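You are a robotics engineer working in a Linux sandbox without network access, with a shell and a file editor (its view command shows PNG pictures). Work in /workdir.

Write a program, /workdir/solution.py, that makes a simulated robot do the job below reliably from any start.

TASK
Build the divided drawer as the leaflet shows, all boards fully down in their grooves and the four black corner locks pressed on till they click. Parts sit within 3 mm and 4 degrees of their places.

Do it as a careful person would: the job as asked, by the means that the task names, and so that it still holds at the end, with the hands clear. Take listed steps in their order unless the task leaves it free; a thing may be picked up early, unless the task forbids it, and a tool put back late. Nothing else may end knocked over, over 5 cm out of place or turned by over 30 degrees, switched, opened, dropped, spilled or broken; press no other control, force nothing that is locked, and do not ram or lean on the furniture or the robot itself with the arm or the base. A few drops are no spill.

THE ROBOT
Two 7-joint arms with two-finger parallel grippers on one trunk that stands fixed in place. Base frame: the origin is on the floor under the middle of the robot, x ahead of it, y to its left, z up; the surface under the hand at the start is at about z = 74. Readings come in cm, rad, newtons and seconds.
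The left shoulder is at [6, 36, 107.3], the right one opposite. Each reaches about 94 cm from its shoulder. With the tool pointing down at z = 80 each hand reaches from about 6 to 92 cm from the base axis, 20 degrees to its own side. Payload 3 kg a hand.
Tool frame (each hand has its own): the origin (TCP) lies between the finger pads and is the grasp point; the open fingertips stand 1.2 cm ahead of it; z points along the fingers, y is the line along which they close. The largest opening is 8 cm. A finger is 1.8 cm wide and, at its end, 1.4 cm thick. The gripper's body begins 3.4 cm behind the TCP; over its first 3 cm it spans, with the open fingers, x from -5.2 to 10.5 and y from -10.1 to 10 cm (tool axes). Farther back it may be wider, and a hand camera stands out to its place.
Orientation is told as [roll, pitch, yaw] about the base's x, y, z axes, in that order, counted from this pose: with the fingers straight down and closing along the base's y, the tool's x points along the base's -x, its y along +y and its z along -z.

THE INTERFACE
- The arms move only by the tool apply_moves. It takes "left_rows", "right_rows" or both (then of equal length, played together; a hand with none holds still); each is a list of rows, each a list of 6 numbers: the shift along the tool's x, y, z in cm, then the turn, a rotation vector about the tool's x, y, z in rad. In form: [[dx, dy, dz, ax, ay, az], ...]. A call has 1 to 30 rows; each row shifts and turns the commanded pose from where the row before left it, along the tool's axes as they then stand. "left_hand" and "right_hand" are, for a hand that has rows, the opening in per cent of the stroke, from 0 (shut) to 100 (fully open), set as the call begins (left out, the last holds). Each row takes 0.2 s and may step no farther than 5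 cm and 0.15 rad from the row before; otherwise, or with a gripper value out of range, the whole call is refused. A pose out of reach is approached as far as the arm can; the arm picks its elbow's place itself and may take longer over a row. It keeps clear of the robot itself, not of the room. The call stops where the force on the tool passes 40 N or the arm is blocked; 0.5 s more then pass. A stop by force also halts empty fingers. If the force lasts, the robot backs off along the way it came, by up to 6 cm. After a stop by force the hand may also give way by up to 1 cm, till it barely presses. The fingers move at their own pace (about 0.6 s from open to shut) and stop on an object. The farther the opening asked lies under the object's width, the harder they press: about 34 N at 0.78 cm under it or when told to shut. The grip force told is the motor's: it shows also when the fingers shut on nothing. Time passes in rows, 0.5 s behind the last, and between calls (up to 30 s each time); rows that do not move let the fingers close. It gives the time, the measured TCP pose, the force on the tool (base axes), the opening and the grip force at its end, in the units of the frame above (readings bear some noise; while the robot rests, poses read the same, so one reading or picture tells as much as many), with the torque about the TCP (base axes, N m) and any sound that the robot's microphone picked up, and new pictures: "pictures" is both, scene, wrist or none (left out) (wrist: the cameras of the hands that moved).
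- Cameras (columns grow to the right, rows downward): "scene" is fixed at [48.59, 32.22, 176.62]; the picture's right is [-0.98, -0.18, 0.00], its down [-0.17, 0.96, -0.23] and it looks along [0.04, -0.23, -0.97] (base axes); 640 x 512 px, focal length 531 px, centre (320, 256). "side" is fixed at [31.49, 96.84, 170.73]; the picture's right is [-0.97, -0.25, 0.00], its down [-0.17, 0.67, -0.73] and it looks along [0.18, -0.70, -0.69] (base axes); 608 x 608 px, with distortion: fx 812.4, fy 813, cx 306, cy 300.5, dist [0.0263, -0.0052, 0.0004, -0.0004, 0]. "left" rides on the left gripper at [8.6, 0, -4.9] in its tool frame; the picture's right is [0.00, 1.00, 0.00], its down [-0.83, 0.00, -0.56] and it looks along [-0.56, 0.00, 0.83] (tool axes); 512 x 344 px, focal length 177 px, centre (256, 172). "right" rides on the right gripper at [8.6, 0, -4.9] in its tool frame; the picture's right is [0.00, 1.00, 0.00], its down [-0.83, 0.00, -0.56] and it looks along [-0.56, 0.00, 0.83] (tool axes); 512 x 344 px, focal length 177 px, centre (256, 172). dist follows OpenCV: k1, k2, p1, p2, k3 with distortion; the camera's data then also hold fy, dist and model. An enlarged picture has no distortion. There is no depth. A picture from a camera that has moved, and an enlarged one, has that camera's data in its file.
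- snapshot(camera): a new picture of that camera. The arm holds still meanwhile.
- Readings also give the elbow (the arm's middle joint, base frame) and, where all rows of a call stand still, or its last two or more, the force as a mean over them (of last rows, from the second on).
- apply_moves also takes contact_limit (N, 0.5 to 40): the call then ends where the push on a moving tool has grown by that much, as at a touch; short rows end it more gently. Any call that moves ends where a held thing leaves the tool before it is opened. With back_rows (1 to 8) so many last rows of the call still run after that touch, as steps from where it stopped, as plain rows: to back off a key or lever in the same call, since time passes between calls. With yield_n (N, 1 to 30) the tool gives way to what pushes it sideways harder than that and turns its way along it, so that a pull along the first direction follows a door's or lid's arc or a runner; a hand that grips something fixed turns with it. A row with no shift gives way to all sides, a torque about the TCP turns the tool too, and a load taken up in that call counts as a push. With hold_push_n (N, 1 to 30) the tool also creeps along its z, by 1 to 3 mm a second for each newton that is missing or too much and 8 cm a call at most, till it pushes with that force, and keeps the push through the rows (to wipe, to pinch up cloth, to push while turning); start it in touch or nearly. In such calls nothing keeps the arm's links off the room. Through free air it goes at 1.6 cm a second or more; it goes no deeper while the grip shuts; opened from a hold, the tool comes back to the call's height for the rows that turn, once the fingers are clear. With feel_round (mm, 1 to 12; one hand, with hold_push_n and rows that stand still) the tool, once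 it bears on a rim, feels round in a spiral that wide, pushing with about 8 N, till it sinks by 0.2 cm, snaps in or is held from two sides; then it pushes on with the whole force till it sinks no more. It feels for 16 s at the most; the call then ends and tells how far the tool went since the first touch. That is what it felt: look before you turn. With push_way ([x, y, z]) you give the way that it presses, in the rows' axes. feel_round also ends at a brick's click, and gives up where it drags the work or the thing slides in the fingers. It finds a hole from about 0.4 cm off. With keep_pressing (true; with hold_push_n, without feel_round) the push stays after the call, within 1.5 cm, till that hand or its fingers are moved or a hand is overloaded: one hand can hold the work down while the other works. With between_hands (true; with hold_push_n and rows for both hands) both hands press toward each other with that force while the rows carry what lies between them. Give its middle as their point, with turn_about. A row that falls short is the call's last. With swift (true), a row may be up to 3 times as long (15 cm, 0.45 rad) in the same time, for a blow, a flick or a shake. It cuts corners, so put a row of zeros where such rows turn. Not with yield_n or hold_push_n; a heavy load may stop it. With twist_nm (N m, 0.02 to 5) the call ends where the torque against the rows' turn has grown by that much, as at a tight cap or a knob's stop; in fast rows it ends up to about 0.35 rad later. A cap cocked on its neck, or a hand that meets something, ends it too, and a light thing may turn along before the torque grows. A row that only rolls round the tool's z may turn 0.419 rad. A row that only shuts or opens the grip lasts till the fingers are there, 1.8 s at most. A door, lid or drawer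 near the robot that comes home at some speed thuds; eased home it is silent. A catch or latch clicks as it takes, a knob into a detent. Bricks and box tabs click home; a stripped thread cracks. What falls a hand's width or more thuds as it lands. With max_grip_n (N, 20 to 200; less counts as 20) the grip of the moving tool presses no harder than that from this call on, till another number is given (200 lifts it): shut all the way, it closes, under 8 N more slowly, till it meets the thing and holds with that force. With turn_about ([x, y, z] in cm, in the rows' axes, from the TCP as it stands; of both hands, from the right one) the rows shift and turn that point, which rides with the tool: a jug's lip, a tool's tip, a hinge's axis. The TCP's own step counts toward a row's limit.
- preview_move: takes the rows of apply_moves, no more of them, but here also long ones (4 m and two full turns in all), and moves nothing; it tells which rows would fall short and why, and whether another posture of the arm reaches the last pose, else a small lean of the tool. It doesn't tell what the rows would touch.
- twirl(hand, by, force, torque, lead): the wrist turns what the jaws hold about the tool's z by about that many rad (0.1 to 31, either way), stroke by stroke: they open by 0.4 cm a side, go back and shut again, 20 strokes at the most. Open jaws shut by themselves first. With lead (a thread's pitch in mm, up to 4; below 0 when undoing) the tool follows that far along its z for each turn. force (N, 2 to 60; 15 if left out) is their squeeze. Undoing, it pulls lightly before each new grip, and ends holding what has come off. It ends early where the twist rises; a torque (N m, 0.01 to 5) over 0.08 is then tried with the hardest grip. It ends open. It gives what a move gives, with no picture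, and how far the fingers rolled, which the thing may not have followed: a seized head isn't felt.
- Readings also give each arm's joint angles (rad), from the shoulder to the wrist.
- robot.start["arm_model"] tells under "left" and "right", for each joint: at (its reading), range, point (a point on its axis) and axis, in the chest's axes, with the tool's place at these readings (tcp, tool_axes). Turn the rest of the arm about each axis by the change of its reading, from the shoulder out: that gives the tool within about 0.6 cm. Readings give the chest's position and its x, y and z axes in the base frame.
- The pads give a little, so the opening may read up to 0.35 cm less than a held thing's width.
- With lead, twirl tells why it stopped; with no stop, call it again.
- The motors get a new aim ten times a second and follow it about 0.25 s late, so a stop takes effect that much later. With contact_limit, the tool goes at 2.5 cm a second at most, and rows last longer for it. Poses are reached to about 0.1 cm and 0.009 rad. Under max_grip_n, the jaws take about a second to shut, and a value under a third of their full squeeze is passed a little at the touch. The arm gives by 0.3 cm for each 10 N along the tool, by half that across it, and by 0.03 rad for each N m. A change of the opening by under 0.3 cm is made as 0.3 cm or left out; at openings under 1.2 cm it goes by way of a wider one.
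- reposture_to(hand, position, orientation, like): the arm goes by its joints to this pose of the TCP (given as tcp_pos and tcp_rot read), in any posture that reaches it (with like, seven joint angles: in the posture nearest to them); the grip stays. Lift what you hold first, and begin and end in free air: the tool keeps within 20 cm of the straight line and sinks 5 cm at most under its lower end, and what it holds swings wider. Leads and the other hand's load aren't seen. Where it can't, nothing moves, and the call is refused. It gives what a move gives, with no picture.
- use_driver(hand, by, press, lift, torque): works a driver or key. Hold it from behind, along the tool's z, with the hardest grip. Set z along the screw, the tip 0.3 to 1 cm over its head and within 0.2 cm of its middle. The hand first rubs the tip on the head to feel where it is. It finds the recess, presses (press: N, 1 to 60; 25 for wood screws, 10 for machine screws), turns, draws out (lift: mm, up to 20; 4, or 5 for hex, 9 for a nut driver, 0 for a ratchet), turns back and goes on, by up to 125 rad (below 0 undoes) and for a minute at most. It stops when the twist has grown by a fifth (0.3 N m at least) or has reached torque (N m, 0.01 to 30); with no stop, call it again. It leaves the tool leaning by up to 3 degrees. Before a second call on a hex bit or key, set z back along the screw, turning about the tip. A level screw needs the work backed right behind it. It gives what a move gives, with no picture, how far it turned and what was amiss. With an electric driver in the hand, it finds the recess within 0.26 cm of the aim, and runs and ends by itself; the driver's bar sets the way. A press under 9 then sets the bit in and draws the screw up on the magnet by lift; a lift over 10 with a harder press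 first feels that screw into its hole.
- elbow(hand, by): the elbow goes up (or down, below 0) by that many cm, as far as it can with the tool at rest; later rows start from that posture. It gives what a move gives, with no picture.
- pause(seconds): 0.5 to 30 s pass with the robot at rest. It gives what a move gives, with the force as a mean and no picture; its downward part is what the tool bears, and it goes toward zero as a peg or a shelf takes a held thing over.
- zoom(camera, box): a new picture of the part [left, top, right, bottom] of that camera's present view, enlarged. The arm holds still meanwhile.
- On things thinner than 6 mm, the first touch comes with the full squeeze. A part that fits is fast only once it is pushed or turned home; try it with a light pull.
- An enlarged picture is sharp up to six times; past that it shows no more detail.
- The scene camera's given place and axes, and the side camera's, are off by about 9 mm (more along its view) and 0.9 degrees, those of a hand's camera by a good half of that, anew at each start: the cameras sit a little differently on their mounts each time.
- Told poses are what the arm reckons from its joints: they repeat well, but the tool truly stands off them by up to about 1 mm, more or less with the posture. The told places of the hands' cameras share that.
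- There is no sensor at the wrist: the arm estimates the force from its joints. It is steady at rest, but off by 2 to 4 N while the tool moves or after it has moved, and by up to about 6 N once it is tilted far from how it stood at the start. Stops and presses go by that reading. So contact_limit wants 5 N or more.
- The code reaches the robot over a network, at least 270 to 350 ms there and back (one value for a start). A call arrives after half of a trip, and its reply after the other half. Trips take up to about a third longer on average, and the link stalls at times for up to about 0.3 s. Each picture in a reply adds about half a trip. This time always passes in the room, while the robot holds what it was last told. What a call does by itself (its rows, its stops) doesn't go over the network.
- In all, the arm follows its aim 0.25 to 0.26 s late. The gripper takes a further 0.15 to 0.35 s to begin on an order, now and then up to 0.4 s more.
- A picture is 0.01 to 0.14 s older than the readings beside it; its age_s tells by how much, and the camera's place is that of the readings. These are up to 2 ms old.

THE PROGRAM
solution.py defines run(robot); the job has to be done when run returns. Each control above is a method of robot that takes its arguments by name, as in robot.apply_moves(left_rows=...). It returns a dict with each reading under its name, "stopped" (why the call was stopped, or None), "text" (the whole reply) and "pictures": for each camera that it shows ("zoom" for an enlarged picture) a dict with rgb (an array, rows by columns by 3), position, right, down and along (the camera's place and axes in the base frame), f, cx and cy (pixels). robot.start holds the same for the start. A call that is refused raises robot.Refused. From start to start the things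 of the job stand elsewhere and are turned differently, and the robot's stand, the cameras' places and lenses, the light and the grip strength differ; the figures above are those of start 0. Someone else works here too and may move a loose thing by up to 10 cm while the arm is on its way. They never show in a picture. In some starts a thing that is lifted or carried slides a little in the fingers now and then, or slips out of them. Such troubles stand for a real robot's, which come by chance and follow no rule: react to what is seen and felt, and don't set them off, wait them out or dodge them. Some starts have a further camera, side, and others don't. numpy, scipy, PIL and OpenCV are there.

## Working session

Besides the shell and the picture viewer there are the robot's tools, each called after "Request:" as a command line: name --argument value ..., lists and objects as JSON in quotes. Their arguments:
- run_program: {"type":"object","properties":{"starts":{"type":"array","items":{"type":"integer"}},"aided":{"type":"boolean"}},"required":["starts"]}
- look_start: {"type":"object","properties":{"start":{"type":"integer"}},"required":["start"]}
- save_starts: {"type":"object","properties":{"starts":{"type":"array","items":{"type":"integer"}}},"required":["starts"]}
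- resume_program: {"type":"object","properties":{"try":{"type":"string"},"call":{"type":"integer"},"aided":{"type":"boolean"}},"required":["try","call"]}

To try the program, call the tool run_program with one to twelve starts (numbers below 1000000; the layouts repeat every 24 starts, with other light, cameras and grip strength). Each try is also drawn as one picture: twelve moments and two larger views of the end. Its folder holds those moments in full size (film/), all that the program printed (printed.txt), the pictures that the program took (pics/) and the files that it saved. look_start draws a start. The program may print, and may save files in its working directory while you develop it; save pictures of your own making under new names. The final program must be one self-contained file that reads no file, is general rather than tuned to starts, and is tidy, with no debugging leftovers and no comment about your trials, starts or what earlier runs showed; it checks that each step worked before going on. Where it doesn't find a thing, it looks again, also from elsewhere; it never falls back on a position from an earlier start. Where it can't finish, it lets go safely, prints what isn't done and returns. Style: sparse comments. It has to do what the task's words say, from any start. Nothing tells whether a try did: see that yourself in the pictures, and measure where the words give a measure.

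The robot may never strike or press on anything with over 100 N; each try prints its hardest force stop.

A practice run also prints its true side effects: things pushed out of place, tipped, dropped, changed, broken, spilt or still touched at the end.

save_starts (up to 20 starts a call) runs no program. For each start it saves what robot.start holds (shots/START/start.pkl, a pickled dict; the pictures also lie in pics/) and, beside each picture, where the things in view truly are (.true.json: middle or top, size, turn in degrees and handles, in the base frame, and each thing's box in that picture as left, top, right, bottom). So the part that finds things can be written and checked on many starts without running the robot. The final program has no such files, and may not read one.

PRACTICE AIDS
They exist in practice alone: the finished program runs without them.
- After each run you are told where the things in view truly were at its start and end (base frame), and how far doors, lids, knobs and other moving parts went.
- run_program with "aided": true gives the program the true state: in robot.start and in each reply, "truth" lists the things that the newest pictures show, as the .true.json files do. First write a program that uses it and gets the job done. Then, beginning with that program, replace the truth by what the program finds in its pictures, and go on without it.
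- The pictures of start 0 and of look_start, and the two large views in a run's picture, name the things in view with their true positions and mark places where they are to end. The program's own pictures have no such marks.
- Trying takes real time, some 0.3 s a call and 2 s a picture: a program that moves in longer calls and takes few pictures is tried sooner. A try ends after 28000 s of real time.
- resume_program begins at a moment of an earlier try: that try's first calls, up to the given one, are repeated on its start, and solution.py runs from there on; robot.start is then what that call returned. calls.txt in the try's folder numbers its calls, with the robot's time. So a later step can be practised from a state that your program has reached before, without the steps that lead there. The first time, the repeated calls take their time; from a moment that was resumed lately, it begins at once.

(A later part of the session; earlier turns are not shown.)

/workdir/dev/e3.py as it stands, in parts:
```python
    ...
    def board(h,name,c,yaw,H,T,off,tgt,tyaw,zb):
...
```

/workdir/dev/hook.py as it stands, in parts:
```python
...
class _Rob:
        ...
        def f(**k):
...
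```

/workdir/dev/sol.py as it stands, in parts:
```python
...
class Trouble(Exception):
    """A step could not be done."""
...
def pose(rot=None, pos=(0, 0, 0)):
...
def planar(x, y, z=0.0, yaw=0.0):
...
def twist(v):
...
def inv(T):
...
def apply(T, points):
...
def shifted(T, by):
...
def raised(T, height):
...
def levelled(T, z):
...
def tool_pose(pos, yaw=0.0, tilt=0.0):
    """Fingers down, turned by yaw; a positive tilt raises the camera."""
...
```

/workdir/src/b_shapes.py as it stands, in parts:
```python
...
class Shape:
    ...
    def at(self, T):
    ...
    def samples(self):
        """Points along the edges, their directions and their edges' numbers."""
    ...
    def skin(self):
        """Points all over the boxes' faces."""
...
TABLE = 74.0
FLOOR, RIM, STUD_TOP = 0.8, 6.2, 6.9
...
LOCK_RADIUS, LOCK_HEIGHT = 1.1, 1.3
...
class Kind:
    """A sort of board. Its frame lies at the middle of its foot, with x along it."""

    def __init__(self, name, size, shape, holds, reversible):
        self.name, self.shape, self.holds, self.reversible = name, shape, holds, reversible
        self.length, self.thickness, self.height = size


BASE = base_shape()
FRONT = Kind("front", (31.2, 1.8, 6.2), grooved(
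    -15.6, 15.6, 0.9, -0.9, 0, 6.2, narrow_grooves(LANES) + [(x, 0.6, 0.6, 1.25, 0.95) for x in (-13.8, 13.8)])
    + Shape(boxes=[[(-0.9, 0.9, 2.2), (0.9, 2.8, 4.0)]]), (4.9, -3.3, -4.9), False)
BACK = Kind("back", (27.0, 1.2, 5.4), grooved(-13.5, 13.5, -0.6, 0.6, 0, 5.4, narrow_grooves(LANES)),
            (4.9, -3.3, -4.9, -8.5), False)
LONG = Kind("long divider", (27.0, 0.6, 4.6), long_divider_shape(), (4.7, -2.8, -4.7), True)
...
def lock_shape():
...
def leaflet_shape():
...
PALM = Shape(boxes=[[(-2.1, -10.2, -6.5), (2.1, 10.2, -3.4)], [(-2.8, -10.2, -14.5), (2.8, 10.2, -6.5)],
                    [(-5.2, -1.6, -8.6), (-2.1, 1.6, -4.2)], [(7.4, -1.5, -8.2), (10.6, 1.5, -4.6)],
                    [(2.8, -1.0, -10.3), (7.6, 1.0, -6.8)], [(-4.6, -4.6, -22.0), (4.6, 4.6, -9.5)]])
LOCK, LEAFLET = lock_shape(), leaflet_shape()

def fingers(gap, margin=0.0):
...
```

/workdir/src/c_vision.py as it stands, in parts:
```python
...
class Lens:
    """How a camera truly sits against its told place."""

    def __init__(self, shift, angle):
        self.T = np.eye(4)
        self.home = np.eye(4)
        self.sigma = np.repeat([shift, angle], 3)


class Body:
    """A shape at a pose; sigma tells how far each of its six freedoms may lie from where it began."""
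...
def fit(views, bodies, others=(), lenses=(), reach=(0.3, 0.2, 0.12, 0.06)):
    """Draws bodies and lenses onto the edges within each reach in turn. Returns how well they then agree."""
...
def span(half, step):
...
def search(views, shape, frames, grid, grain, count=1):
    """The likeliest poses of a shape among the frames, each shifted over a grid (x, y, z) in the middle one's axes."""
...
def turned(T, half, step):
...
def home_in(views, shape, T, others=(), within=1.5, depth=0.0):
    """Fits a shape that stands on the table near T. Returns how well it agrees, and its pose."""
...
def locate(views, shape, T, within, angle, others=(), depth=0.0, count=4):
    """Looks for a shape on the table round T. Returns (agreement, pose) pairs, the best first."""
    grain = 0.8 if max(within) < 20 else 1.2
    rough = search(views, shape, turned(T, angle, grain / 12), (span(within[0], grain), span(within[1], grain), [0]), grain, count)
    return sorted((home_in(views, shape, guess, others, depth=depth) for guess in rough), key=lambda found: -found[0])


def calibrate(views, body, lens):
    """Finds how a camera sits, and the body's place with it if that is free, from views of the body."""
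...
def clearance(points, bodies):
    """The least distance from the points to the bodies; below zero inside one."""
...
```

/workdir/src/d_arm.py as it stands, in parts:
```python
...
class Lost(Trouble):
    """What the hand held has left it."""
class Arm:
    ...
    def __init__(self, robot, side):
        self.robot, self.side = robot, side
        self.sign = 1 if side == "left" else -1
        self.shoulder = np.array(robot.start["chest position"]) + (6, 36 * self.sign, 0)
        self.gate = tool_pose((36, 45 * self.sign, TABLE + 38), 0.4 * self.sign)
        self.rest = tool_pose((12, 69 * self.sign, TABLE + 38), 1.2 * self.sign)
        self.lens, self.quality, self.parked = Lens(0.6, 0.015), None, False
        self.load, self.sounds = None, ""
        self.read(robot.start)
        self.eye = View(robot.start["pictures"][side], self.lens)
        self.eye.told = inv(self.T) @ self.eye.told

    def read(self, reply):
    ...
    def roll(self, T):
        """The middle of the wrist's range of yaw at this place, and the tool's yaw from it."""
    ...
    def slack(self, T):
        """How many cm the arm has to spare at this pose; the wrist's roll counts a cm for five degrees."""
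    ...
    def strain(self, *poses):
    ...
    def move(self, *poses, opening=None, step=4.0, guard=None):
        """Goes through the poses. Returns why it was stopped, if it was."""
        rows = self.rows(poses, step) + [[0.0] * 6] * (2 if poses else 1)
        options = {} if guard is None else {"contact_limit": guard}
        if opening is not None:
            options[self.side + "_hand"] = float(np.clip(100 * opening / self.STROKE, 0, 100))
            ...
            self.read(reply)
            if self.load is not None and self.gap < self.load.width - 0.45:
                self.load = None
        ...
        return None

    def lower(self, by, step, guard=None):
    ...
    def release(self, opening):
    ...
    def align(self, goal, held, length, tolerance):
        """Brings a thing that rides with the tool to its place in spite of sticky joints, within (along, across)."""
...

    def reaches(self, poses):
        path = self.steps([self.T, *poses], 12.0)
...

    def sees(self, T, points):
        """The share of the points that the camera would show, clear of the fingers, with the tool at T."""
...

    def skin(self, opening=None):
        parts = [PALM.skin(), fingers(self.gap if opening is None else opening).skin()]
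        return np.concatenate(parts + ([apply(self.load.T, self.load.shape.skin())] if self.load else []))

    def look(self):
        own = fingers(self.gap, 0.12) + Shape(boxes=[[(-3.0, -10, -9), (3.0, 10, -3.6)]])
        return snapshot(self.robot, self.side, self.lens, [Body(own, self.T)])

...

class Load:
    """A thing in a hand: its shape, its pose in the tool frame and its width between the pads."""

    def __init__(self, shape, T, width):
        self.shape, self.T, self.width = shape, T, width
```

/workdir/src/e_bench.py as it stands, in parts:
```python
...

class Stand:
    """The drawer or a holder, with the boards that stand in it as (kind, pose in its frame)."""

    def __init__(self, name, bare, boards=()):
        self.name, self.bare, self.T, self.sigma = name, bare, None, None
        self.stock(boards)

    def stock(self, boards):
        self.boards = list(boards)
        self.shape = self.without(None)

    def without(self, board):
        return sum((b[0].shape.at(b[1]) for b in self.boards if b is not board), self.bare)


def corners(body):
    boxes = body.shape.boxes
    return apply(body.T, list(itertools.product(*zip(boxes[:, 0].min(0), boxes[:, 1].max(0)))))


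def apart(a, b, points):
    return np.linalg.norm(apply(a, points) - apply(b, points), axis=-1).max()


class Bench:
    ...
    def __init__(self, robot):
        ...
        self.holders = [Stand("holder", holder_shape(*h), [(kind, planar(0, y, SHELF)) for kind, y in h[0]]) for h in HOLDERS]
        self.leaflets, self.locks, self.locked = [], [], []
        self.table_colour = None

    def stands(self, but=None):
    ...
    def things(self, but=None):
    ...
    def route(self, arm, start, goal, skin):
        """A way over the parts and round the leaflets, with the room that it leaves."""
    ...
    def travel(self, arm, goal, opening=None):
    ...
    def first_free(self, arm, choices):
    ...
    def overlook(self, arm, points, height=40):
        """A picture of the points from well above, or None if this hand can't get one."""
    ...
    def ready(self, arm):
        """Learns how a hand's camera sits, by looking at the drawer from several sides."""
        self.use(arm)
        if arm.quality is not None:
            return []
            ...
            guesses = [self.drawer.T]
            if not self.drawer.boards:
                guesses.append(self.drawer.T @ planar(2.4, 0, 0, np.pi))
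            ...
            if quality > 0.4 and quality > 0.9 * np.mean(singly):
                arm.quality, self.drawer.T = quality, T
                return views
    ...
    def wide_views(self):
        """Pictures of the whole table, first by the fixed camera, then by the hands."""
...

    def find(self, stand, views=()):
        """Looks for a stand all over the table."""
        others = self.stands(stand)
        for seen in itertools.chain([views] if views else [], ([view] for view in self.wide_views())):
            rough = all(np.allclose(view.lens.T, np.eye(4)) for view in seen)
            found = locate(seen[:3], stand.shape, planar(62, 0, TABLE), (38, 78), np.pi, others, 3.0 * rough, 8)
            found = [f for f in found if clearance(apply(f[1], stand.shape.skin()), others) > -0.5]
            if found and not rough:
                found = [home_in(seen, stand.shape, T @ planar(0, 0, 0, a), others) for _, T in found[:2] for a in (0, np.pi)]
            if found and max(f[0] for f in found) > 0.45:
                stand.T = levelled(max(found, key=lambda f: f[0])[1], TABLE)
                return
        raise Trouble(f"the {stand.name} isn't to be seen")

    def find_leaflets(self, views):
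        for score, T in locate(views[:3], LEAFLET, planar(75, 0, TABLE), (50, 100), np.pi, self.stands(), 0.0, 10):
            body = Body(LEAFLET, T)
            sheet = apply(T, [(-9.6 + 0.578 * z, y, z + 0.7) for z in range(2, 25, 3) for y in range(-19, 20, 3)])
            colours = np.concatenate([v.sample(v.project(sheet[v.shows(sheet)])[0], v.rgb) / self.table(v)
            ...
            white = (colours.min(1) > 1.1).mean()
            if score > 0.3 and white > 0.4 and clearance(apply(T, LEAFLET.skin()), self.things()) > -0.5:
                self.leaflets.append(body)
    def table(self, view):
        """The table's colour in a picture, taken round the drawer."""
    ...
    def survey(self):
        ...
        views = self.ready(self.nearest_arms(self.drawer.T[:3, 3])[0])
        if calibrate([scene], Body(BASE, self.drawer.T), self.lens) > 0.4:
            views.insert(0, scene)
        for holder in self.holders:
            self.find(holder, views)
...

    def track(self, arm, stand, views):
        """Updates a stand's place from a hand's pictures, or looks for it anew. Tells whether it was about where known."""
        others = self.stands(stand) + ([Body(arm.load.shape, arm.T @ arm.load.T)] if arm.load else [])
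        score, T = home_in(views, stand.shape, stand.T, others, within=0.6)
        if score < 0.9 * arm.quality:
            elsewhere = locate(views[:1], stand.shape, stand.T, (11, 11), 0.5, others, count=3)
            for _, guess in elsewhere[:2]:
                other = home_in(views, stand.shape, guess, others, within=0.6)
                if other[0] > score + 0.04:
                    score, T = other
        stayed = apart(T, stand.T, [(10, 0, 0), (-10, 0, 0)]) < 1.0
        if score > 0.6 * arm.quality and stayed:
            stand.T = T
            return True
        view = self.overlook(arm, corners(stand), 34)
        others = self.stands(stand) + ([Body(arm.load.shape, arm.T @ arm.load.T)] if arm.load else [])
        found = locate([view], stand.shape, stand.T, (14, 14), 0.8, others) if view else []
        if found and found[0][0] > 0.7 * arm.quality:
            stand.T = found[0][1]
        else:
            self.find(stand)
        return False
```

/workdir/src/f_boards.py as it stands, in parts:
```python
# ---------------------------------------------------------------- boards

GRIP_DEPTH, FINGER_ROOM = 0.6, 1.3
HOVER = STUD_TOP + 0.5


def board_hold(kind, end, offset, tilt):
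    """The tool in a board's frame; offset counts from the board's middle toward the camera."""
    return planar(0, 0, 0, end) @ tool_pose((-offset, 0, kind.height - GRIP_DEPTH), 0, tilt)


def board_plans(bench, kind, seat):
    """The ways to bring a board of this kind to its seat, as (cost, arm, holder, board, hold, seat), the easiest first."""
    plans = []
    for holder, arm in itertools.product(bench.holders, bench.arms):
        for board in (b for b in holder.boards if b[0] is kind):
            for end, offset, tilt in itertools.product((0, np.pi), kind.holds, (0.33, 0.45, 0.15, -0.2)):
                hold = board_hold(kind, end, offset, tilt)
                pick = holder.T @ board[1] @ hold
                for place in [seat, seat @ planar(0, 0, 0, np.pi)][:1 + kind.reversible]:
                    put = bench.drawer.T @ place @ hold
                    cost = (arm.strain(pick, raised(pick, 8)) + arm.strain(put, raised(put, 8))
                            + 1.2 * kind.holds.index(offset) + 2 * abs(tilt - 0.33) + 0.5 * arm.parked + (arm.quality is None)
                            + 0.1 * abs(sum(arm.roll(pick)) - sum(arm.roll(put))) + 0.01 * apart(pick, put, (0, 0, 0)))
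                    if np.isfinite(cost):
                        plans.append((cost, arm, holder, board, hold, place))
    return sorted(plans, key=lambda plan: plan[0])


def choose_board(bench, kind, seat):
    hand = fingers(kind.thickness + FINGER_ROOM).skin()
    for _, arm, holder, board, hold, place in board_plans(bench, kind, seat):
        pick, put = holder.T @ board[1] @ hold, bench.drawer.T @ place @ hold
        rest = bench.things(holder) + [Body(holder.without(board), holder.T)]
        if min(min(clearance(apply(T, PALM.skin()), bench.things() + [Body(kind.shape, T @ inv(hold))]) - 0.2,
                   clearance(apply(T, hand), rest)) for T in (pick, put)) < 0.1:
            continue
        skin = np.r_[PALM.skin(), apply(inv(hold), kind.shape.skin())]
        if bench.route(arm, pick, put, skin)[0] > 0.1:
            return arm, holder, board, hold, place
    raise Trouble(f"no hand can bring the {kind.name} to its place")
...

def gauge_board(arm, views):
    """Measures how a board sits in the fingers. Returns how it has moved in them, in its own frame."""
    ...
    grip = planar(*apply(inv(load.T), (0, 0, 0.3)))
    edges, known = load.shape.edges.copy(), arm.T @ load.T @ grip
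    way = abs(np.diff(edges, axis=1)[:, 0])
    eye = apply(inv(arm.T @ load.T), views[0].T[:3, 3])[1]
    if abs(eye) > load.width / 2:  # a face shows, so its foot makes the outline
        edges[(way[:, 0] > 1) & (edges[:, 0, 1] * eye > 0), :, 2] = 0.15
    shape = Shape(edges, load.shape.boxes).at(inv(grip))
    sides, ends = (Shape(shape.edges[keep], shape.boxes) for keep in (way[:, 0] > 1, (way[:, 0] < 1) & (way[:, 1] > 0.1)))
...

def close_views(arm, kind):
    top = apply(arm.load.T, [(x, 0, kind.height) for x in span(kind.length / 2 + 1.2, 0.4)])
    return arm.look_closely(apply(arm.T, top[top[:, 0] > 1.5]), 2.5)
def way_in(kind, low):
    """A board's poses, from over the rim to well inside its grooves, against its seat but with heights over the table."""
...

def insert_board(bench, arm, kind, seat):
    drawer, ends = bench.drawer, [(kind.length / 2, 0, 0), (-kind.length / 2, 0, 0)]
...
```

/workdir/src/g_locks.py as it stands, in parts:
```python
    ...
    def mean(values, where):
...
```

```bash
cd /workdir; python3 - <<'EOF'
p='src/c_vision.py'; s=open(p).read()
s=s.replace('''    """How a camera truly sits against its told place."""''','''    """How a camera truly sits against its told place, and how well shapes agree with its pictures then."""''')
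s=s.replace("        self.sigma = np.repeat([shift, angle], 3)\n","        self.sigma = np.repeat([shift, angle], 3)\n        self.quality = None\n")
s=s.replace('''    rough = search(views, shape, turned(T, angle, grain / 12), (span(within[0], grain), span(within[1], grain), [0]), grain, count)
    return sorted((home_in(views, shape, guess, others, depth=depth) for guess in rough), key=lambda found: -found[0])
''','''    rough = search(views, shape, turned(T, angle, grain / 12), (span(within[0], grain), span(within[1], grain), [0]), grain, 12 * count)
    rough = itertools.islice((guess for guess in rough if not overlaps(shape, guess, others)), count)
    return sorted((home_in(views, shape, guess, others, depth=depth) for guess in rough), key=lambda found: -found[0])


def overlaps(shape, T, bodies):
    """Tells whether a shape would stand in good part where one of the bodies stands."""
    for body in bodies:
        low, high = body.shape.boxes[:, 0, :2].min(0), body.shape.boxes[:, 1, :2].max(0)
        p = apply(inv(body.T) @ T, shape.samples()[0][::20])[:, :2]
        if abs(body.T[2, 3] - TABLE) < 1 and ((p > low) & (p < high)).all(1).mean() > 0.25:
            return True
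    return False
''')
open(p,'w').write(s)

p='src/b_shapes.py'; s=open(p).read()
s=s.replace('''    """A sort of board. Its frame lies at the middle of its foot, with x along it."""

    def __init__(self, name, size, shape, holds, reversible):''','''    """A sort of part. Its frame lies at the middle of its foot, with x along it."""

    def __init__(self, name, size, shape, holds=(), reversible=False):''')
s=s.replace("LOCK, LEAFLET = lock_shape(), leaflet_shape()","LOCK = Kind(\"corner lock\", (2 * LOCK_RADIUS, 2 * LOCK_RADIUS, LOCK_HEIGHT), lock_shape())\nLEAFLET = leaflet_shape()")
s=s.replace("(4.9, -3.3, -4.9), False)","(4.9, -3.3, -4.9))").replace("(4.9, -3.3, -4.9, -8.5), False)","(4.9, -3.3, -4.9))")
open(p,'w').write(s)

p='src/d_arm.py'; s=open(p).read()
s=s.replace("self.lens, self.quality, self.parked = Lens(0.6, 0.015), None, False","self.lens, self.parked = Lens(0.6, 0.015), False")
a=s.index('    def reaches(self'); b=s.index('    def sees(')
s=s[:a]+s[b:]
s=s.replace("self.gap < self.load.width - 0.45","self.gap < self.load.kind.thickness - 0.45 - 0.15 * (self.load.kind is LOCK)")
s=s.replace("apply(self.load.T, self.load.shape.skin())","apply(self.load.T, self.load.kind.shape.skin())")
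s=s.replace("    def look(self):\n","    def held(self):\n        return [Body(self.load.kind.shape, self.T @ self.load.T)] if self.load else []\n\n    def look(self):\n")
a=s.index('class Load')
s=s[:a]+'''class Load:
    """A part in a hand: its kind, its pose in the tool frame, and the tool's pose where it was taken."""

    def __init__(self, kind, T, origin):
        self.kind, self.T, self.origin = kind, T, origin


'''
open(p,'w').write(s)

p='src/e_bench.py'; s=open(p).read()
a=s.index('class Stand'); b=s.index('def corners')
s=s[:a]+'''class Stand:
    """The drawer or a holder, with the parts in it as (kind, pose in its frame)."""

    def __init__(self, name, bare, parts=()):
        self.name, self.bare, self.parts = name, bare, list(parts)
        self.T = self.home = self.sigma = None
        self.shape = self.without(None)

    def without(self, part):
        return sum((p[0].shape.at(p[1]) for p in self.parts if p is not part), self.bare)

    def add(self, kind, T):
        self.parts.append((kind, T))
        self.shape = self.without(None)

    def remove(self, part):
        self.parts = [p for p in self.parts if p is not part]
        self.shape = self.without(None)

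    def level(self):
        return levelled(self.T, self.T[2, 3])


'''+s[b:]
s=s.replace("self.leaflets, self.locks, self.locked = [], [], []","self.leaflets, self.locks = [], []")
s=s.replace("if arm.quality is not None:","if arm.lens.quality:").replace("if not self.drawer.boards:","if not self.drawer.parts:")
s=s.replace("arm.quality, self.drawer.T = quality, T","arm.lens.quality, self.drawer.T = quality, T")
a=s.index('    def find(self'); b=s.index('    def find_leaflets')
s=s[:a]+'''    def find(self, stand, views=()):
        """Looks for a stand all over the table."""
        others, best = self.stands(stand), (0.45, None)
        for seen in itertools.chain([views] if views else [], ([view] for view in self.wide_views())):
            rough = not all(view.lens.quality for view in seen)
            for view in seen[:3]:
                found = locate([view], stand.shape, planar(62, 0, TABLE), (38, 78), np.pi, others, 3.0 * rough, 6)
                if not rough:
                    found = [home_in(seen, stand.shape, T @ planar(0, 0, 0, a), others) for _, T in found[:2] for a in (0, np.pi)]
                best = max([best, *found], key=lambda f: f[0])
                if best[1] is not None and best[0] > 0.88 * np.mean([v.lens.quality or 0.5 for v in seen]):
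                    stand.T = levelled(best[1], TABLE)
                    return
        if best[1] is None:
            raise Trouble(f"the {stand.name} isn't to be seen")
        stand.T = levelled(best[1], TABLE)

'''+s[b:]
s=s.replace("if score > 0.3 and white > 0.4 and clearance(apply(T, LEAFLET.skin()), self.things()) > -0.5:","if score > 0.3 and white > 0.4 and not overlaps(LEAFLET, T, self.things()):")
s=s.replace('''        if calibrate([scene], Body(BASE, self.drawer.T), self.lens) > 0.4:
            views.insert(0, scene)
''','''        self.drawer.home = self.drawer.level()
        quality = calibrate([scene], Body(BASE, self.drawer.T), self.lens)
        if quality > 0.35:
            self.lens.quality = quality
            views.insert(0, scene)
''')
a=s.index('    def track(self')
s=s[:a]+'''    def track(self, arm, stand, views):
        """Updates a stand's place from a hand's pictures, or looks for it anew. Tells whether it was about where known."""
        others, known = self.stands(stand) + arm.held(), stand.T
        score, T = home_in(views, stand.shape, known, others, within=0.6)
        if score < 0.9 * arm.lens.quality:
            for _, guess in locate(views[:1], stand.shape, known, (11, 11), 0.5, others, count=3)[:2]:
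                other = home_in(views, stand.shape, guess, others, within=0.6)
                if other[0] > score + 0.04:
                    score, T = other
        if score > 0.6 * arm.lens.quality and apart(T, known, [(10, 0, 0), (-10, 0, 0)]) < 1.0:
            stand.T = T
            return True
        view = self.overlook(arm, corners(stand), 34)
        found = locate([view], stand.shape, known, (14, 14), 0.8, self.stands(stand) + arm.held()) if view else []
        if found and found[0][0] > 0.8 * arm.lens.quality:
            stand.T = found[0][1]
        else:
            self.find(stand)
        if apart(stand.T, known, (0, 0, 0)) > 1.5:
            stand.home = stand.level()
        return False


'''
open(p,'w').write(s)

p='src/f_boards.py'; s=open(p).read()
a=s.index('def gauge_board'); b=s.index('def insert_board')
middle=s[a:b].replace("load.shape.edges","load.kind.shape.edges").replace("load.shape.boxes","load.kind.shape.boxes").replace("load.width","load.kind.thickness")
middle=middle.replace("def gauge_board(arm, views):","def gauge_board(arm, views):")
head='''# ---------------------------------------------------------------- boards

GRIP_DEPTH, FINGER_ROOM = 0.6, 1.3
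HOVER = STUD_TOP + 0.5


def board_ends(kind):
    return [(kind.length / 2, 0, 0), (-kind.length / 2, 0, 0)]


def board_holds(kind):
    """The tool's poses in a board's frame, as (cost, pose). Offsets count from the board's middle toward the camera."""
    return [(1.2 * rank + 2 * abs(tilt - 0.33), planar(0, 0, 0, end) @ tool_pose((-offset, 0, kind.height - GRIP_DEPTH), 0, tilt))
            for end in (0, np.pi) for rank, offset in enumerate(kind.holds) for tilt in (0.33, 0.45, 0.15, -0.2)]


class Carry:
    """A way to bring a board from a stand to a pose."""

    def __init__(self, arm, stand, board, hold, goal, cost):
        self.arm, self.stand, self.board, self.hold, self.goal = arm, stand, board, hold, goal
        self.pick, self.put = stand.T @ board[1] @ hold, goal @ hold
        self.cost = (cost + arm.strain(self.pick, raised(self.pick, 8)) + arm.strain(self.put, raised(self.put, 8))
                     + 0.5 * arm.parked + (not arm.lens.quality) + 0.01 * apart(self.pick, self.put, (0, 0, 0))
                     + 0.1 * abs(sum(arm.roll(self.pick)) - sum(arm.roll(self.put))))

    def is_clear(self, bench):
        kind = self.board[0]
        hand = fingers(kind.thickness + FINGER_ROOM).skin()
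        rest = bench.things(self.stand) + [Body(self.stand.without(self.board), self.stand.T)]
        return (all(clearance(apply(T, PALM.skin()), bench.things()) > 0.3 for T in (self.pick, self.put))
                and clearance(apply(self.pick, hand), rest) > 0.1
                and bench.route(self.arm, self.pick, self.put, np.r_[PALM.skin(), apply(inv(self.hold), kind.shape.skin())])[0] > 0.1)


def easiest_carry(bench, sources, goals):
    """The best way for one of the (stand, board) pairs to one of the goals, or None."""
    carries = [Carry(arm, stand, board, hold, goal, cost) for arm in bench.arms for stand, board in sources
               for goal in goals for cost, hold in board_holds(board[0])]
    carries = sorted((c for c in carries if np.isfinite(c.cost)), key=lambda c: c.cost)
    return next((c for c in carries if c.is_clear(bench)), None)


def grip_board(bench, carry):
    """Shuts the fingers on a board, if it stands where known. Returns its pose in the tool frame, or None."""
    arm, stand, (kind, slot) = carry.arm, carry.stand, carry.board
    opening = kind.thickness + FINGER_ROOM
    bench.ready(arm)
    bench.travel(arm, raised(stand.T @ slot @ carry.hold, 7), opening)
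    views = [arm.look()]
    if not bench.track(arm, stand, views):
        return None
    body = Body(kind.shape, stand.level() @ slot, [0.3, 0.1, 0.05, 0.001, 0.001, 0.005])
    fit(views, [body], [Body(stand.without(carry.board), stand.T)])
    pick = body.T @ carry.hold
    arm.move(raised(pick, 3.0), step=2.0)
    arm.align(raised(pick, 3.0), np.eye(4), 16, (0.15, 0.1))
    if not arm.lower(arm.T[2, 3] - pick[2, 3], 0.5, guard=9):
        arm.move(opening=0)
        if abs(arm.gap - kind.thickness + 0.05) < 0.25:
            held = apply(inv(arm.T), body.T[:3, 3])
            return pose(inv(carry.hold)[:3, :3], held * (1, 0, 1))
        arm.release(opening)
    arm.lower(-6, 2.0)
    return None


def slide_drawer(bench, pull):
    """Slides the drawer by its front till it stands that far forward of its first place."""
    drawer, front = bench.drawer, bench.drawer.parts[0]
    for _ in range(5):
        shift = planar(-pull - apply(inv(drawer.home), drawer.T[:3, 3])[0], 0)
        carry = easiest_carry(bench, [(drawer, front)], [drawer.T @ shift @ front[1]])
        if carry is None:
            break
        if grip_board(bench, carry) is not None:
            arm, before = carry.arm, carry.arm.T
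            arm.move(shifted(before, drawer.level()[:3, :3] @ shift[:3, 3]), step=0.4, guard=25)
            arm.release(FRONT.thickness + FINGER_ROOM)
            drawer.T = shifted(drawer.T, (arm.T - before)[:3, 3] * (1, 1, 0))
            arm.lower(-7, 1.5)
            bench.track(arm, drawer, [arm.look()])
            return
    raise Trouble("the drawer can't be slid along")


def with_room(bench, plan, easy):
    """Plans a step; if it costs more than easy, tries whether it goes better with the drawer slid a little."""
    drawer, best = bench.drawer, plan()
    if best is not None and best.cost < easy or not drawer.parts:
        return best
    here, least, chosen = drawer.T, np.inf if best is None else best.cost - 2, None
    for pull in (0.0, 2.0, 3.0, 4.0, -2.0, -4.0):
        shift = -pull - apply(inv(drawer.home), here[:3, 3])[0]
        drawer.T = here @ planar(shift, 0)
        if abs(shift) > 1 and clearance(apply(drawer.T, drawer.shape.skin()), bench.things(drawer)) > 0.1:
            trial = plan()
            if trial is not None and trial.cost + 0.2 * abs(pull) < least:
                least, chosen = trial.cost + 0.2 * abs(pull), pull
    drawer.T = here
    if chosen is None:
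        return best
    slide_drawer(bench, chosen)
    return plan()


'''
tail='''def insert_board(bench, arm, seat):
    """Lowers the held board into its grooves and lets it go."""
    drawer, kind = bench.drawer, arm.load.kind
    ends, bias, caught = board_ends(kind), 0.0, 0
    for _ in range(10):
        bench.travel(arm, drawer.T @ levelled(seat, HOVER) @ inv(arm.load.T))
        views = close_views(arm)
        gauge_board(arm, views)
        if not bench.track(arm, drawer, views):
            continue
        place, hold = drawer.level() @ levelled(seat, 0) @ planar(bias, 0), inv(arm.load.T)
        if apart(arm.T @ arm.load.T, raised(place, HOVER), ends) > 1.0:
            continue
        low = caught or max((-1, 1), key=lambda end: arm.slack(place @ way_in(kind, end)[0][0] @ hold))
        way, inside = way_in(kind, low)
        arm.align(place @ way[0] @ hold, arm.load.T, kind.length, (0.04 if kind is FRONT else 0.06, 0.08))
        stopped = arm.move(*(place @ T @ hold for T in way[1:]), step=0.3, guard=7)
        slip = gauge_board(arm, close_views(arm))[2, 0]
        if not stopped and abs(slip) < 0.035:
            arm.move(*(raised(place @ inside @ hold, z) for z in (RIM - 2.1, seat[2, 3] - 0.6)), step=0.4, guard=9)
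            if apply(arm.T @ arm.load.T, ends)[:, 2].max() - place[2, 3] < RIM - 2:
                arm.lower(-0.1, 0.2)
                arm.release(kind.thickness + FINGER_ROOM)
                return
        elif abs(slip) > 0.02 and kind is not FRONT:
            caught = np.sign(slip)
            bias = np.clip(bias - 0.1 * caught, -0.3, 0.3)
        arm.lower(apply(arm.T @ arm.load.T, ends)[:, 2].min() - place[2, 3] - HOVER - 0.5, 1.0)
    raise Trouble(f"the {kind.name} doesn't go into its grooves")


def inspect_board(bench, arm, kind, seat):
    """Looks from the side at a board that was let go in its grooves. Returns its pose in the drawer."""
    drawer, above = bench.drawer, raised(arm.T, 7)
    choices = [(arm.strain(above @ planar(0, y)) - 0.2 * abs(y), above @ planar(0, y)) for y in (-11, 11, -7, 7)]
    aside = bench.first_free(arm, sorted((c for c in choices if np.isfinite(c[0])), key=lambda c: c[0]))
    arm.move(above, above if aside is None else aside, step=2.0)
    views = [arm.look()]
    drawer.T = home_in(views, drawer.shape, drawer.T, [Body(kind.shape, drawer.T @ seat)], within=0.3)[1]
    frames = [drawer.T @ raised(seat, 2.8) @ twist([0, 0, 0, 0, a, 0]) for a in span(0.3, 0.02)]
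    found = []
    for guess in [drawer.T @ seat] + search(views, kind.shape, frames, (span(0.45, 0.15), [0], span(2.7, 0.15)), 0.15, 3):
        body = Body(kind.shape, guess, [0.1, 0.04, 0.2, 0.005, 0.015, 0.003])
        score = fit(views, [body], [drawer], reach=(0.2, 0.15, 0.1, 0.06))
        down = apply(inv(drawer.T @ seat) @ body.T, board_ends(kind))[:, 2].max() < 0.35
        found.append((score + 0.12 * down, seat if down else inv(drawer.T) @ body.T))
    score, T = max(found, key=lambda f: f[0])
    if score < 0.45 * arm.lens.quality:
        raise Lost(f"the {kind.name} isn't in its grooves")
    return T


def build(bench, kind, seat):
    drawer = bench.drawer
    sources = [(holder, board) for holder in bench.holders for board in holder.parts if board[0] is kind]
    seats = [seat, seat @ planar(0, 0, 0, np.pi)][:1 + kind.reversible]
    for _ in range(8):
        carry = with_room(bench, lambda: easiest_carry(bench, sources, [drawer.T @ T for T in seats]), 6)
        if carry is None:
            raise Trouble(f"no hand can bring the {kind.name} to its place")
        arm, place = carry.arm, min(seats, key=lambda T: apart(drawer.T @ T, carry.goal, (10, 0, 0)))
        held = grip_board(bench, carry)
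        if held is None:
            continue
        arm.load = Load(kind, held, arm.T)
        carry.stand.remove(carry.board)
        arm.lower(-2.5 if carry.stand is not drawer else -6.0, 0.8)
        insert_board(bench, arm, place)
        drawer.add(kind, inspect_board(bench, arm, kind, place))
        if drawer.parts[-1][1] is place:
            return
        sources = [(drawer, drawer.parts[-1])]
    raise Trouble(f"the {kind.name} doesn't get fully down")


'''
middle=middle.replace('''def close_views(arm, kind):
''','''def close_views(arm):
    kind = arm.load.kind
''')
open(p,'w').write(head+middle+tail)
EOF
cat src/g_locks.py | sed -n '/^def lock_hold/,$p' | head -5
```

```text
def lock_hold(yaw, tilt):
    """The tool in a lock's frame, with the fingertips just clear of what the lock stands on."""
    T = tool_pose((0, 0, 0.75), yaw, tilt)
    return shifted(T, -T[:3, 2] * (1.2 * np.cos(tilt) + 0.9 * abs(np.sin(tilt)) - 0.58) / np.cos(tilt))
```

```bash
cd /workdir; ls; ls src dev runs; wc -l src/*; cat dev/build.sh
```

```text
__pycache__
dev
dump.py
pics
runs
shots
solution.py
src
start0
dev:
build.sh
cal.pkl
e1.py
e2.py
e3.py
e4.py
e5.py
e6.py
hook.py
hook_palm.py
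layouts.py
lf.pkl
lg.py
lib0.py
mont.py
plan.py
reach.py
show.py
sol.py
t1.py
t10.py
t11.py
t12.py
t13.py
t14.py
t15.py
t16.py
t17.py
t2.py
t3.py
t4.py
t5.py
t6.py
t7.py
t8.py
t9.py
tr.py
vt.py

runs:
003_start1
004_start0
005_start0
006_start0
007_start0
008_start0
009_start0
011_start0
011_start2
011_start8
012_start0
013_start0
014_start0
014_start1
014_start3
014_start8
015_start0
016_start1
016_start3
016_start5
016_start7

src:
a_geom.py
b_shapes.py
c_vision.py
d_arm.py
e_bench.py
f_boards.py
g_locks.py
h_run.py
   78 src/a_geom.py
  167 src/b_shapes.py
  339 src/c_vision.py
  131 src/d_arm.py
  259 src/e_bench.py
  229 src/f_boards.py
  247 src/g_locks.py
   11 src/h_run.py
 1461 total
#!/bin/bash
cd /workdir; cat src/*.py > dev/sol.py; cat src/*.py ${1:+dev/$1} > solution.py; python3 -m py_compile solution.py && wc -l solution.py
```

```bash
cd /workdir; cat src/a_*.py src/b_*.py
```

```text
"""Builds the divided drawer: front, back, long dividers, short dividers, corner locks.

Lengths are in cm. Poses are 4x4 matrices in the robot's base frame. The drawer's own frame lies on
the table under the middle of its inside, with x from the front to the back.
"""
import itertools

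import cv2
import numpy as np
from scipy import ndimage
from scipy.spatial.transform import Rotation

UP = np.array([0.0, 0.0, 1.0])


class Trouble(Exception):
    """A step could not be done."""


# ---------------------------------------------------------------- poses

def pose(rot=None, pos=(0, 0, 0)):
    T = np.eye(4)
    if rot is not None:
        T[:3, :3] = rot
    T[:3, 3] = pos
    return T


def turn(vector):
    return cv2.Rodrigues(np.array(vector, float))[0]


def planar(x, y, z=0.0, yaw=0.0):
    return pose(turn([0, 0, yaw]), (x, y, z))


def twist(v):
    return pose(turn(v[3:]), v[:3])


def untwist(T):
    return np.r_[T[:3, 3], Rotation.from_matrix(T[:3, :3]).as_rotvec()]


def inv(T):
    return pose(T[:3, :3].T, -T[:3, :3].T @ T[:3, 3])


def apply(T, points):
    return np.asarray(points, float) @ T[:3, :3].T + T[:3, 3]


def shifted(T, by):
    return pose(T[:3, :3], T[:3, 3] + by)


def raised(T, height):
    return shifted(T, UP * height)


def heading(T):
    return np.arctan2(T[1, 0], T[0, 0])


def levelled(T, z):
    return planar(T[0, 3], T[1, 3], z, heading(T))


def wrap(angle):
    return (angle + np.pi) % (2 * np.pi) - np.pi


def tool_pose(pos, yaw=0.0, tilt=0.0):
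    """Fingers down, turned by yaw; a positive tilt raises the camera."""
    return pose(turn([0, 0, yaw]) @ turn([0, tilt, 0]) @ np.diag([-1.0, 1.0, -1.0]), pos)


# ---------------------------------------------------------------- shapes of the parts

class Shape:
    """Sharp edges, for finding a thing in pictures, and boxes that fill it."""

    def __init__(self, edges=(), boxes=()):
        self.edges = np.array(edges, float).reshape(-1, 2, 3)
        self.boxes = np.sort(np.array(boxes, float).reshape(-1, 2, 3), axis=1)
        self._samples = self._skin = None

    def __add__(self, other):
        return Shape(np.r_[self.edges, other.edges], np.r_[self.boxes, other.boxes])

    def at(self, T):
        return Shape(apply(T, self.edges), apply(T, self.boxes))

    def samples(self):
        """Points along the edges, their directions and their edges' numbers."""
        if self._samples is None:
            span = self.edges[:, 1] - self.edges[:, 0]
            length = np.linalg.norm(span, axis=1)
            count = np.maximum(1, (length / 0.1).astype(int))
            ids = np.repeat(np.arange(len(count)), count)
            along = np.concatenate([(np.arange(n) + 0.5) / n for n in count])
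            inner = (np.minimum(along, 1 - along) * length[ids] > 0.1) | (abs(along - 0.5) < 0.26)
            ids, along = ids[inner], along[inner]
            self._samples = self.edges[ids, 0] + span[ids] * along[:, None], span[ids] / length[ids, None], ids
        return self._samples

    def skin(self):
        """Points all over the boxes' faces."""
        if self._skin is None:
            faces = []
            for low, high in self.boxes:
                pitch = 0.8 if (high - low).min() < 5 else 1.3
                grid = np.array(list(itertools.product(*(np.linspace(a, b, int((b - a) / pitch) + 2) for a, b in zip(low, high)))))
                faces.append(grid[((grid == low) | (grid == high)).any(1)])
            self._skin = np.concatenate(faces)
        return self._skin


def outline(corners, z):
    return [[(*a, z), (*b, z)] for a, b in zip(corners, corners[1:] + corners[:1])]


def uprights(corners, z0, z1):
    return [[(*c, z0), (*c, z1)] for c in corners]


def block(x0, x1, y0, y1, z0, z1):
    corners = [(x0, y0), (x1, y0), (x1, y1), (x0, y1)]
    return Shape(outline(corners, z1) + uprights(corners, z0, z1), [[(x0, y0, z0), (x1, y1, z1)]])


def grooved(x0, x1, plain, face, z0, z1, grooves):
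    """An upright board along x, with grooves (middle, width, mouth, foot, depth) in its face at y = face."""
    inward = np.sign(plain - face)
    top, lips, boxes, start = [(x0, plain), (x0, face)], [], [], x0
    for middle, width, mouth, foot, depth in sorted(grooves):
        y = face + inward * depth
        top += [(middle - mouth / 2, face), (middle - foot / 2, y), (middle + foot / 2, y), (middle + mouth / 2, face)]
        lips += [(middle - width / 2, face), (middle + width / 2, face)]
        boxes += [[(start, plain, z0), (middle - width / 2, face, z1)],
                  [(middle - width, plain, z0), (middle + width, y, z1)]]
        start = middle + width / 2
    top += [(x1, face), (x1, plain)]
    boxes.append([(start, plain, z0), (x1, face, z1)])
    ends = [(x0, plain), (x0, face), (x1, face), (x1, plain)]
    return Shape(outline(top, z1) + uprights(lips, z0 + 0.3, z1 - 0.4) + uprights(ends, z0 + 0.3, z1), boxes)


TABLE = 74.0
FLOOR, RIM, STUD_TOP = 0.8, 6.2, 6.9
CROSSINGS, LANES = (-5.6, 0.0, 5.6), (-6.6, 0.0, 6.6)
STUDS = ((11.8, 14.05), (11.8, -14.05), (-10.8, 13.8), (-10.8, -13.8))
LOCK_RADIUS, LOCK_HEIGHT = 1.1, 1.3


def narrow_grooves(places):
    return [(x, 0.7, 0.94, 0.94, 0.4) for x in places]


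def base_shape():
    shape = Shape([[(x, -13.2, FLOOR), (x, 13.2, FLOOR)] for x in (-11.2, 13.6)],
                  [[(-11.2, -13.2, 0), (13.6, 13.2, FLOOR)]])
    for s in (-1, 1):
        shape += grooved(-11.2, 13.6, s * 14.4, s * 13.2, 0, RIM, narrow_grooves(CROSSINGS) + [(11.8, 1.3, 1.54, 1.54, 0.4)])
        stops = (-11.2, -5.95, -5.25, -0.35, 0.35, 5.25, 5.95, 11.15, 12.45, 13.6)
        shape += Shape([[(a, s * 13.2, FLOOR), (b, s * 13.2, FLOOR)] for a, b in zip(stops[::2], stops[1::2])])
        y = s * 13.8
        tail = [(-11.2, y - 0.25), (-12.1, y - 0.55), (-12.1, y + 0.55), (-11.2, y + 0.25)]
        shape += Shape(uprights(tail[1:3], 0.3, RIM - 0.4), [[(-12.1, y - 0.3, 0), (-11.2, y + 0.3, RIM - 0.3)]])
    return shape + Shape(boxes=[[(x - 0.2, y - 0.2, RIM), (x + 0.2, y + 0.2, STUD_TOP)] for x, y in STUDS])


def long_divider_shape():
    shape = Shape(boxes=[[(-13.5, -0.3, 0), (13.5, 0.3, 2.3)]])
    stops = [-13.5] + [x + d for x in LANES for d in (-0.35, 0.35)] + [13.5]
    for a, b in zip(stops[::2], stops[1::2]):
        left, right = a + 0.12 * (a > -13), b - 0.12 * (b < 13)
        shape += Shape(outline([(left, -0.3), (right, -0.3), (right, 0.3), (left, 0.3)], 4.6)
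                       + uprights([(a, -0.3), (b, -0.3), (b, 0.3), (a, 0.3)], 2.3, 4.3),
                       [[(a, -0.3, 0), (b, 0.3, 4.6)]])
    return shape


class Kind:
    """A sort of part. Its frame lies at the middle of its foot, with x along it."""

    def __init__(self, name, size, shape, holds=(), reversible=False):
        self.name, self.shape, self.holds, self.reversible = name, shape, holds, reversible
        self.length, self.thickness, self.height = size


BASE = base_shape()
FRONT = Kind("front", (31.2, 1.8, 6.2), grooved(
    -15.6, 15.6, 0.9, -0.9, 0, 6.2, narrow_grooves(LANES) + [(x, 0.6, 0.6, 1.25, 0.95) for x in (-13.8, 13.8)])
    + Shape(boxes=[[(-0.9, 0.9, 2.2), (0.9, 2.8, 4.0)]]), (4.9, -3.3, -4.9))
BACK = Kind("back", (27.0, 1.2, 5.4), grooved(-13.5, 13.5, -0.6, 0.6, 0, 5.4, narrow_grooves(LANES)),
            (4.9, -3.3, -4.9))
LONG = Kind("long divider", (27.0, 0.6, 4.6), long_divider_shape(), (4.7, -2.8, -4.7), True)
SHORT = Kind("short divider", (23.0, 0.6, 4.6), block(-11.5, 11.5, -0.3, 0.3, 0, 4.6), (3.3, 2.0, -2.8), True)

SEATS = ([(FRONT, planar(-12.1, 0, 0, np.pi / 2)), (BACK, planar(11.8, 0, FLOOR, np.pi / 2))]
         + [(LONG, planar(x, 0, FLOOR, np.pi / 2)) for x in CROSSINGS] + [(SHORT, planar(0, y, FLOOR)) for y in LANES])

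SHELF = 0.5
HOLDERS = ((((FRONT, 5.85), (BACK, 1.15), (LONG, -2.55), (LONG, -5.95)), 10.9, 8.1),
           (((LONG, 5.25), (SHORT, 1.75), (SHORT, -1.75), (SHORT, -5.25)), 9.4, 7.45))


def holder_shape(slots, half_x, half_y):
    shape = block(-half_x, half_x, -half_y, half_y, 0, SHELF)
    stops = [-half_y] + sorted(y + s * (kind.thickness / 2 + 0.05) for kind, y in slots for s in (-1, 1)) + [half_y]
    for s in (-1, 1):
        for a, b in zip(stops[::2], stops[1::2]):
            comb = block(s * (half_x - 1.8), s * half_x, a, b, SHELF, 1.9)
            shape += Shape(comb.edges[:4], comb.boxes)
    return shape


def lock_shape():
    ring = [(LOCK_RADIUS * np.cos(a), LOCK_RADIUS * np.sin(a)) for a in np.arange(16) * np.pi / 8]
    return Shape(outline(ring, LOCK_HEIGHT) + outline(ring, 0.02),
                 [[(-x * 0.97, -y * 0.97, 0), (x * 0.97, y * 0.97, LOCK_HEIGHT)] for x, y in ring[1:4]])


def leaflet_shape():
    corners = [(-9.6, -21, 0.7), (-9.6, 21, 0.7), (5.25, 21, 26.4), (5.25, -21, 26.4)]
    return Shape(list(zip(corners, corners[1:] + corners[:1])),
                 [[(-9.6 + 0.578 * z, -21, z), (9.6, 21, z + 1.2)] for z in np.arange(0, 26, 1.2)])


PALM = Shape(boxes=[[(-2.1, -10.2, -6.5), (2.1, 10.2, -3.4)], [(-2.8, -10.2, -14.5), (2.8, 10.2, -6.5)],
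                    [(-5.2, -1.6, -8.6), (-2.1, 1.6, -4.2)], [(7.4, -1.5, -8.2), (10.6, 1.5, -4.6)],
                    [(2.8, -1.0, -10.3), (7.6, 1.0, -6.8)], [(-4.6, -4.6, -22.0), (4.6, 4.6, -9.5)]])
LOCK = Kind("corner lock", (2 * LOCK_RADIUS, 2 * LOCK_RADIUS, LOCK_HEIGHT), lock_shape())
LEAFLET = leaflet_shape()


def fingers(gap, margin=0.0):
    parts = ((0.9, 0, 1.4, -0.9, 1.2), (1.0, 0, 2.1, -2.0, -0.9), (1.1, 0.2, 2.8, -3.4, -2.0))
    boxes = Shape(boxes=[[(-x, s * (gap / 2 + inner), z0), (x, s * (gap / 2 + outer), z1)]
                         for x, inner, outer, z0, z1 in parts for s in (-1, 1)]).boxes
    return Shape(boxes=boxes + [[-margin], [margin]])
```

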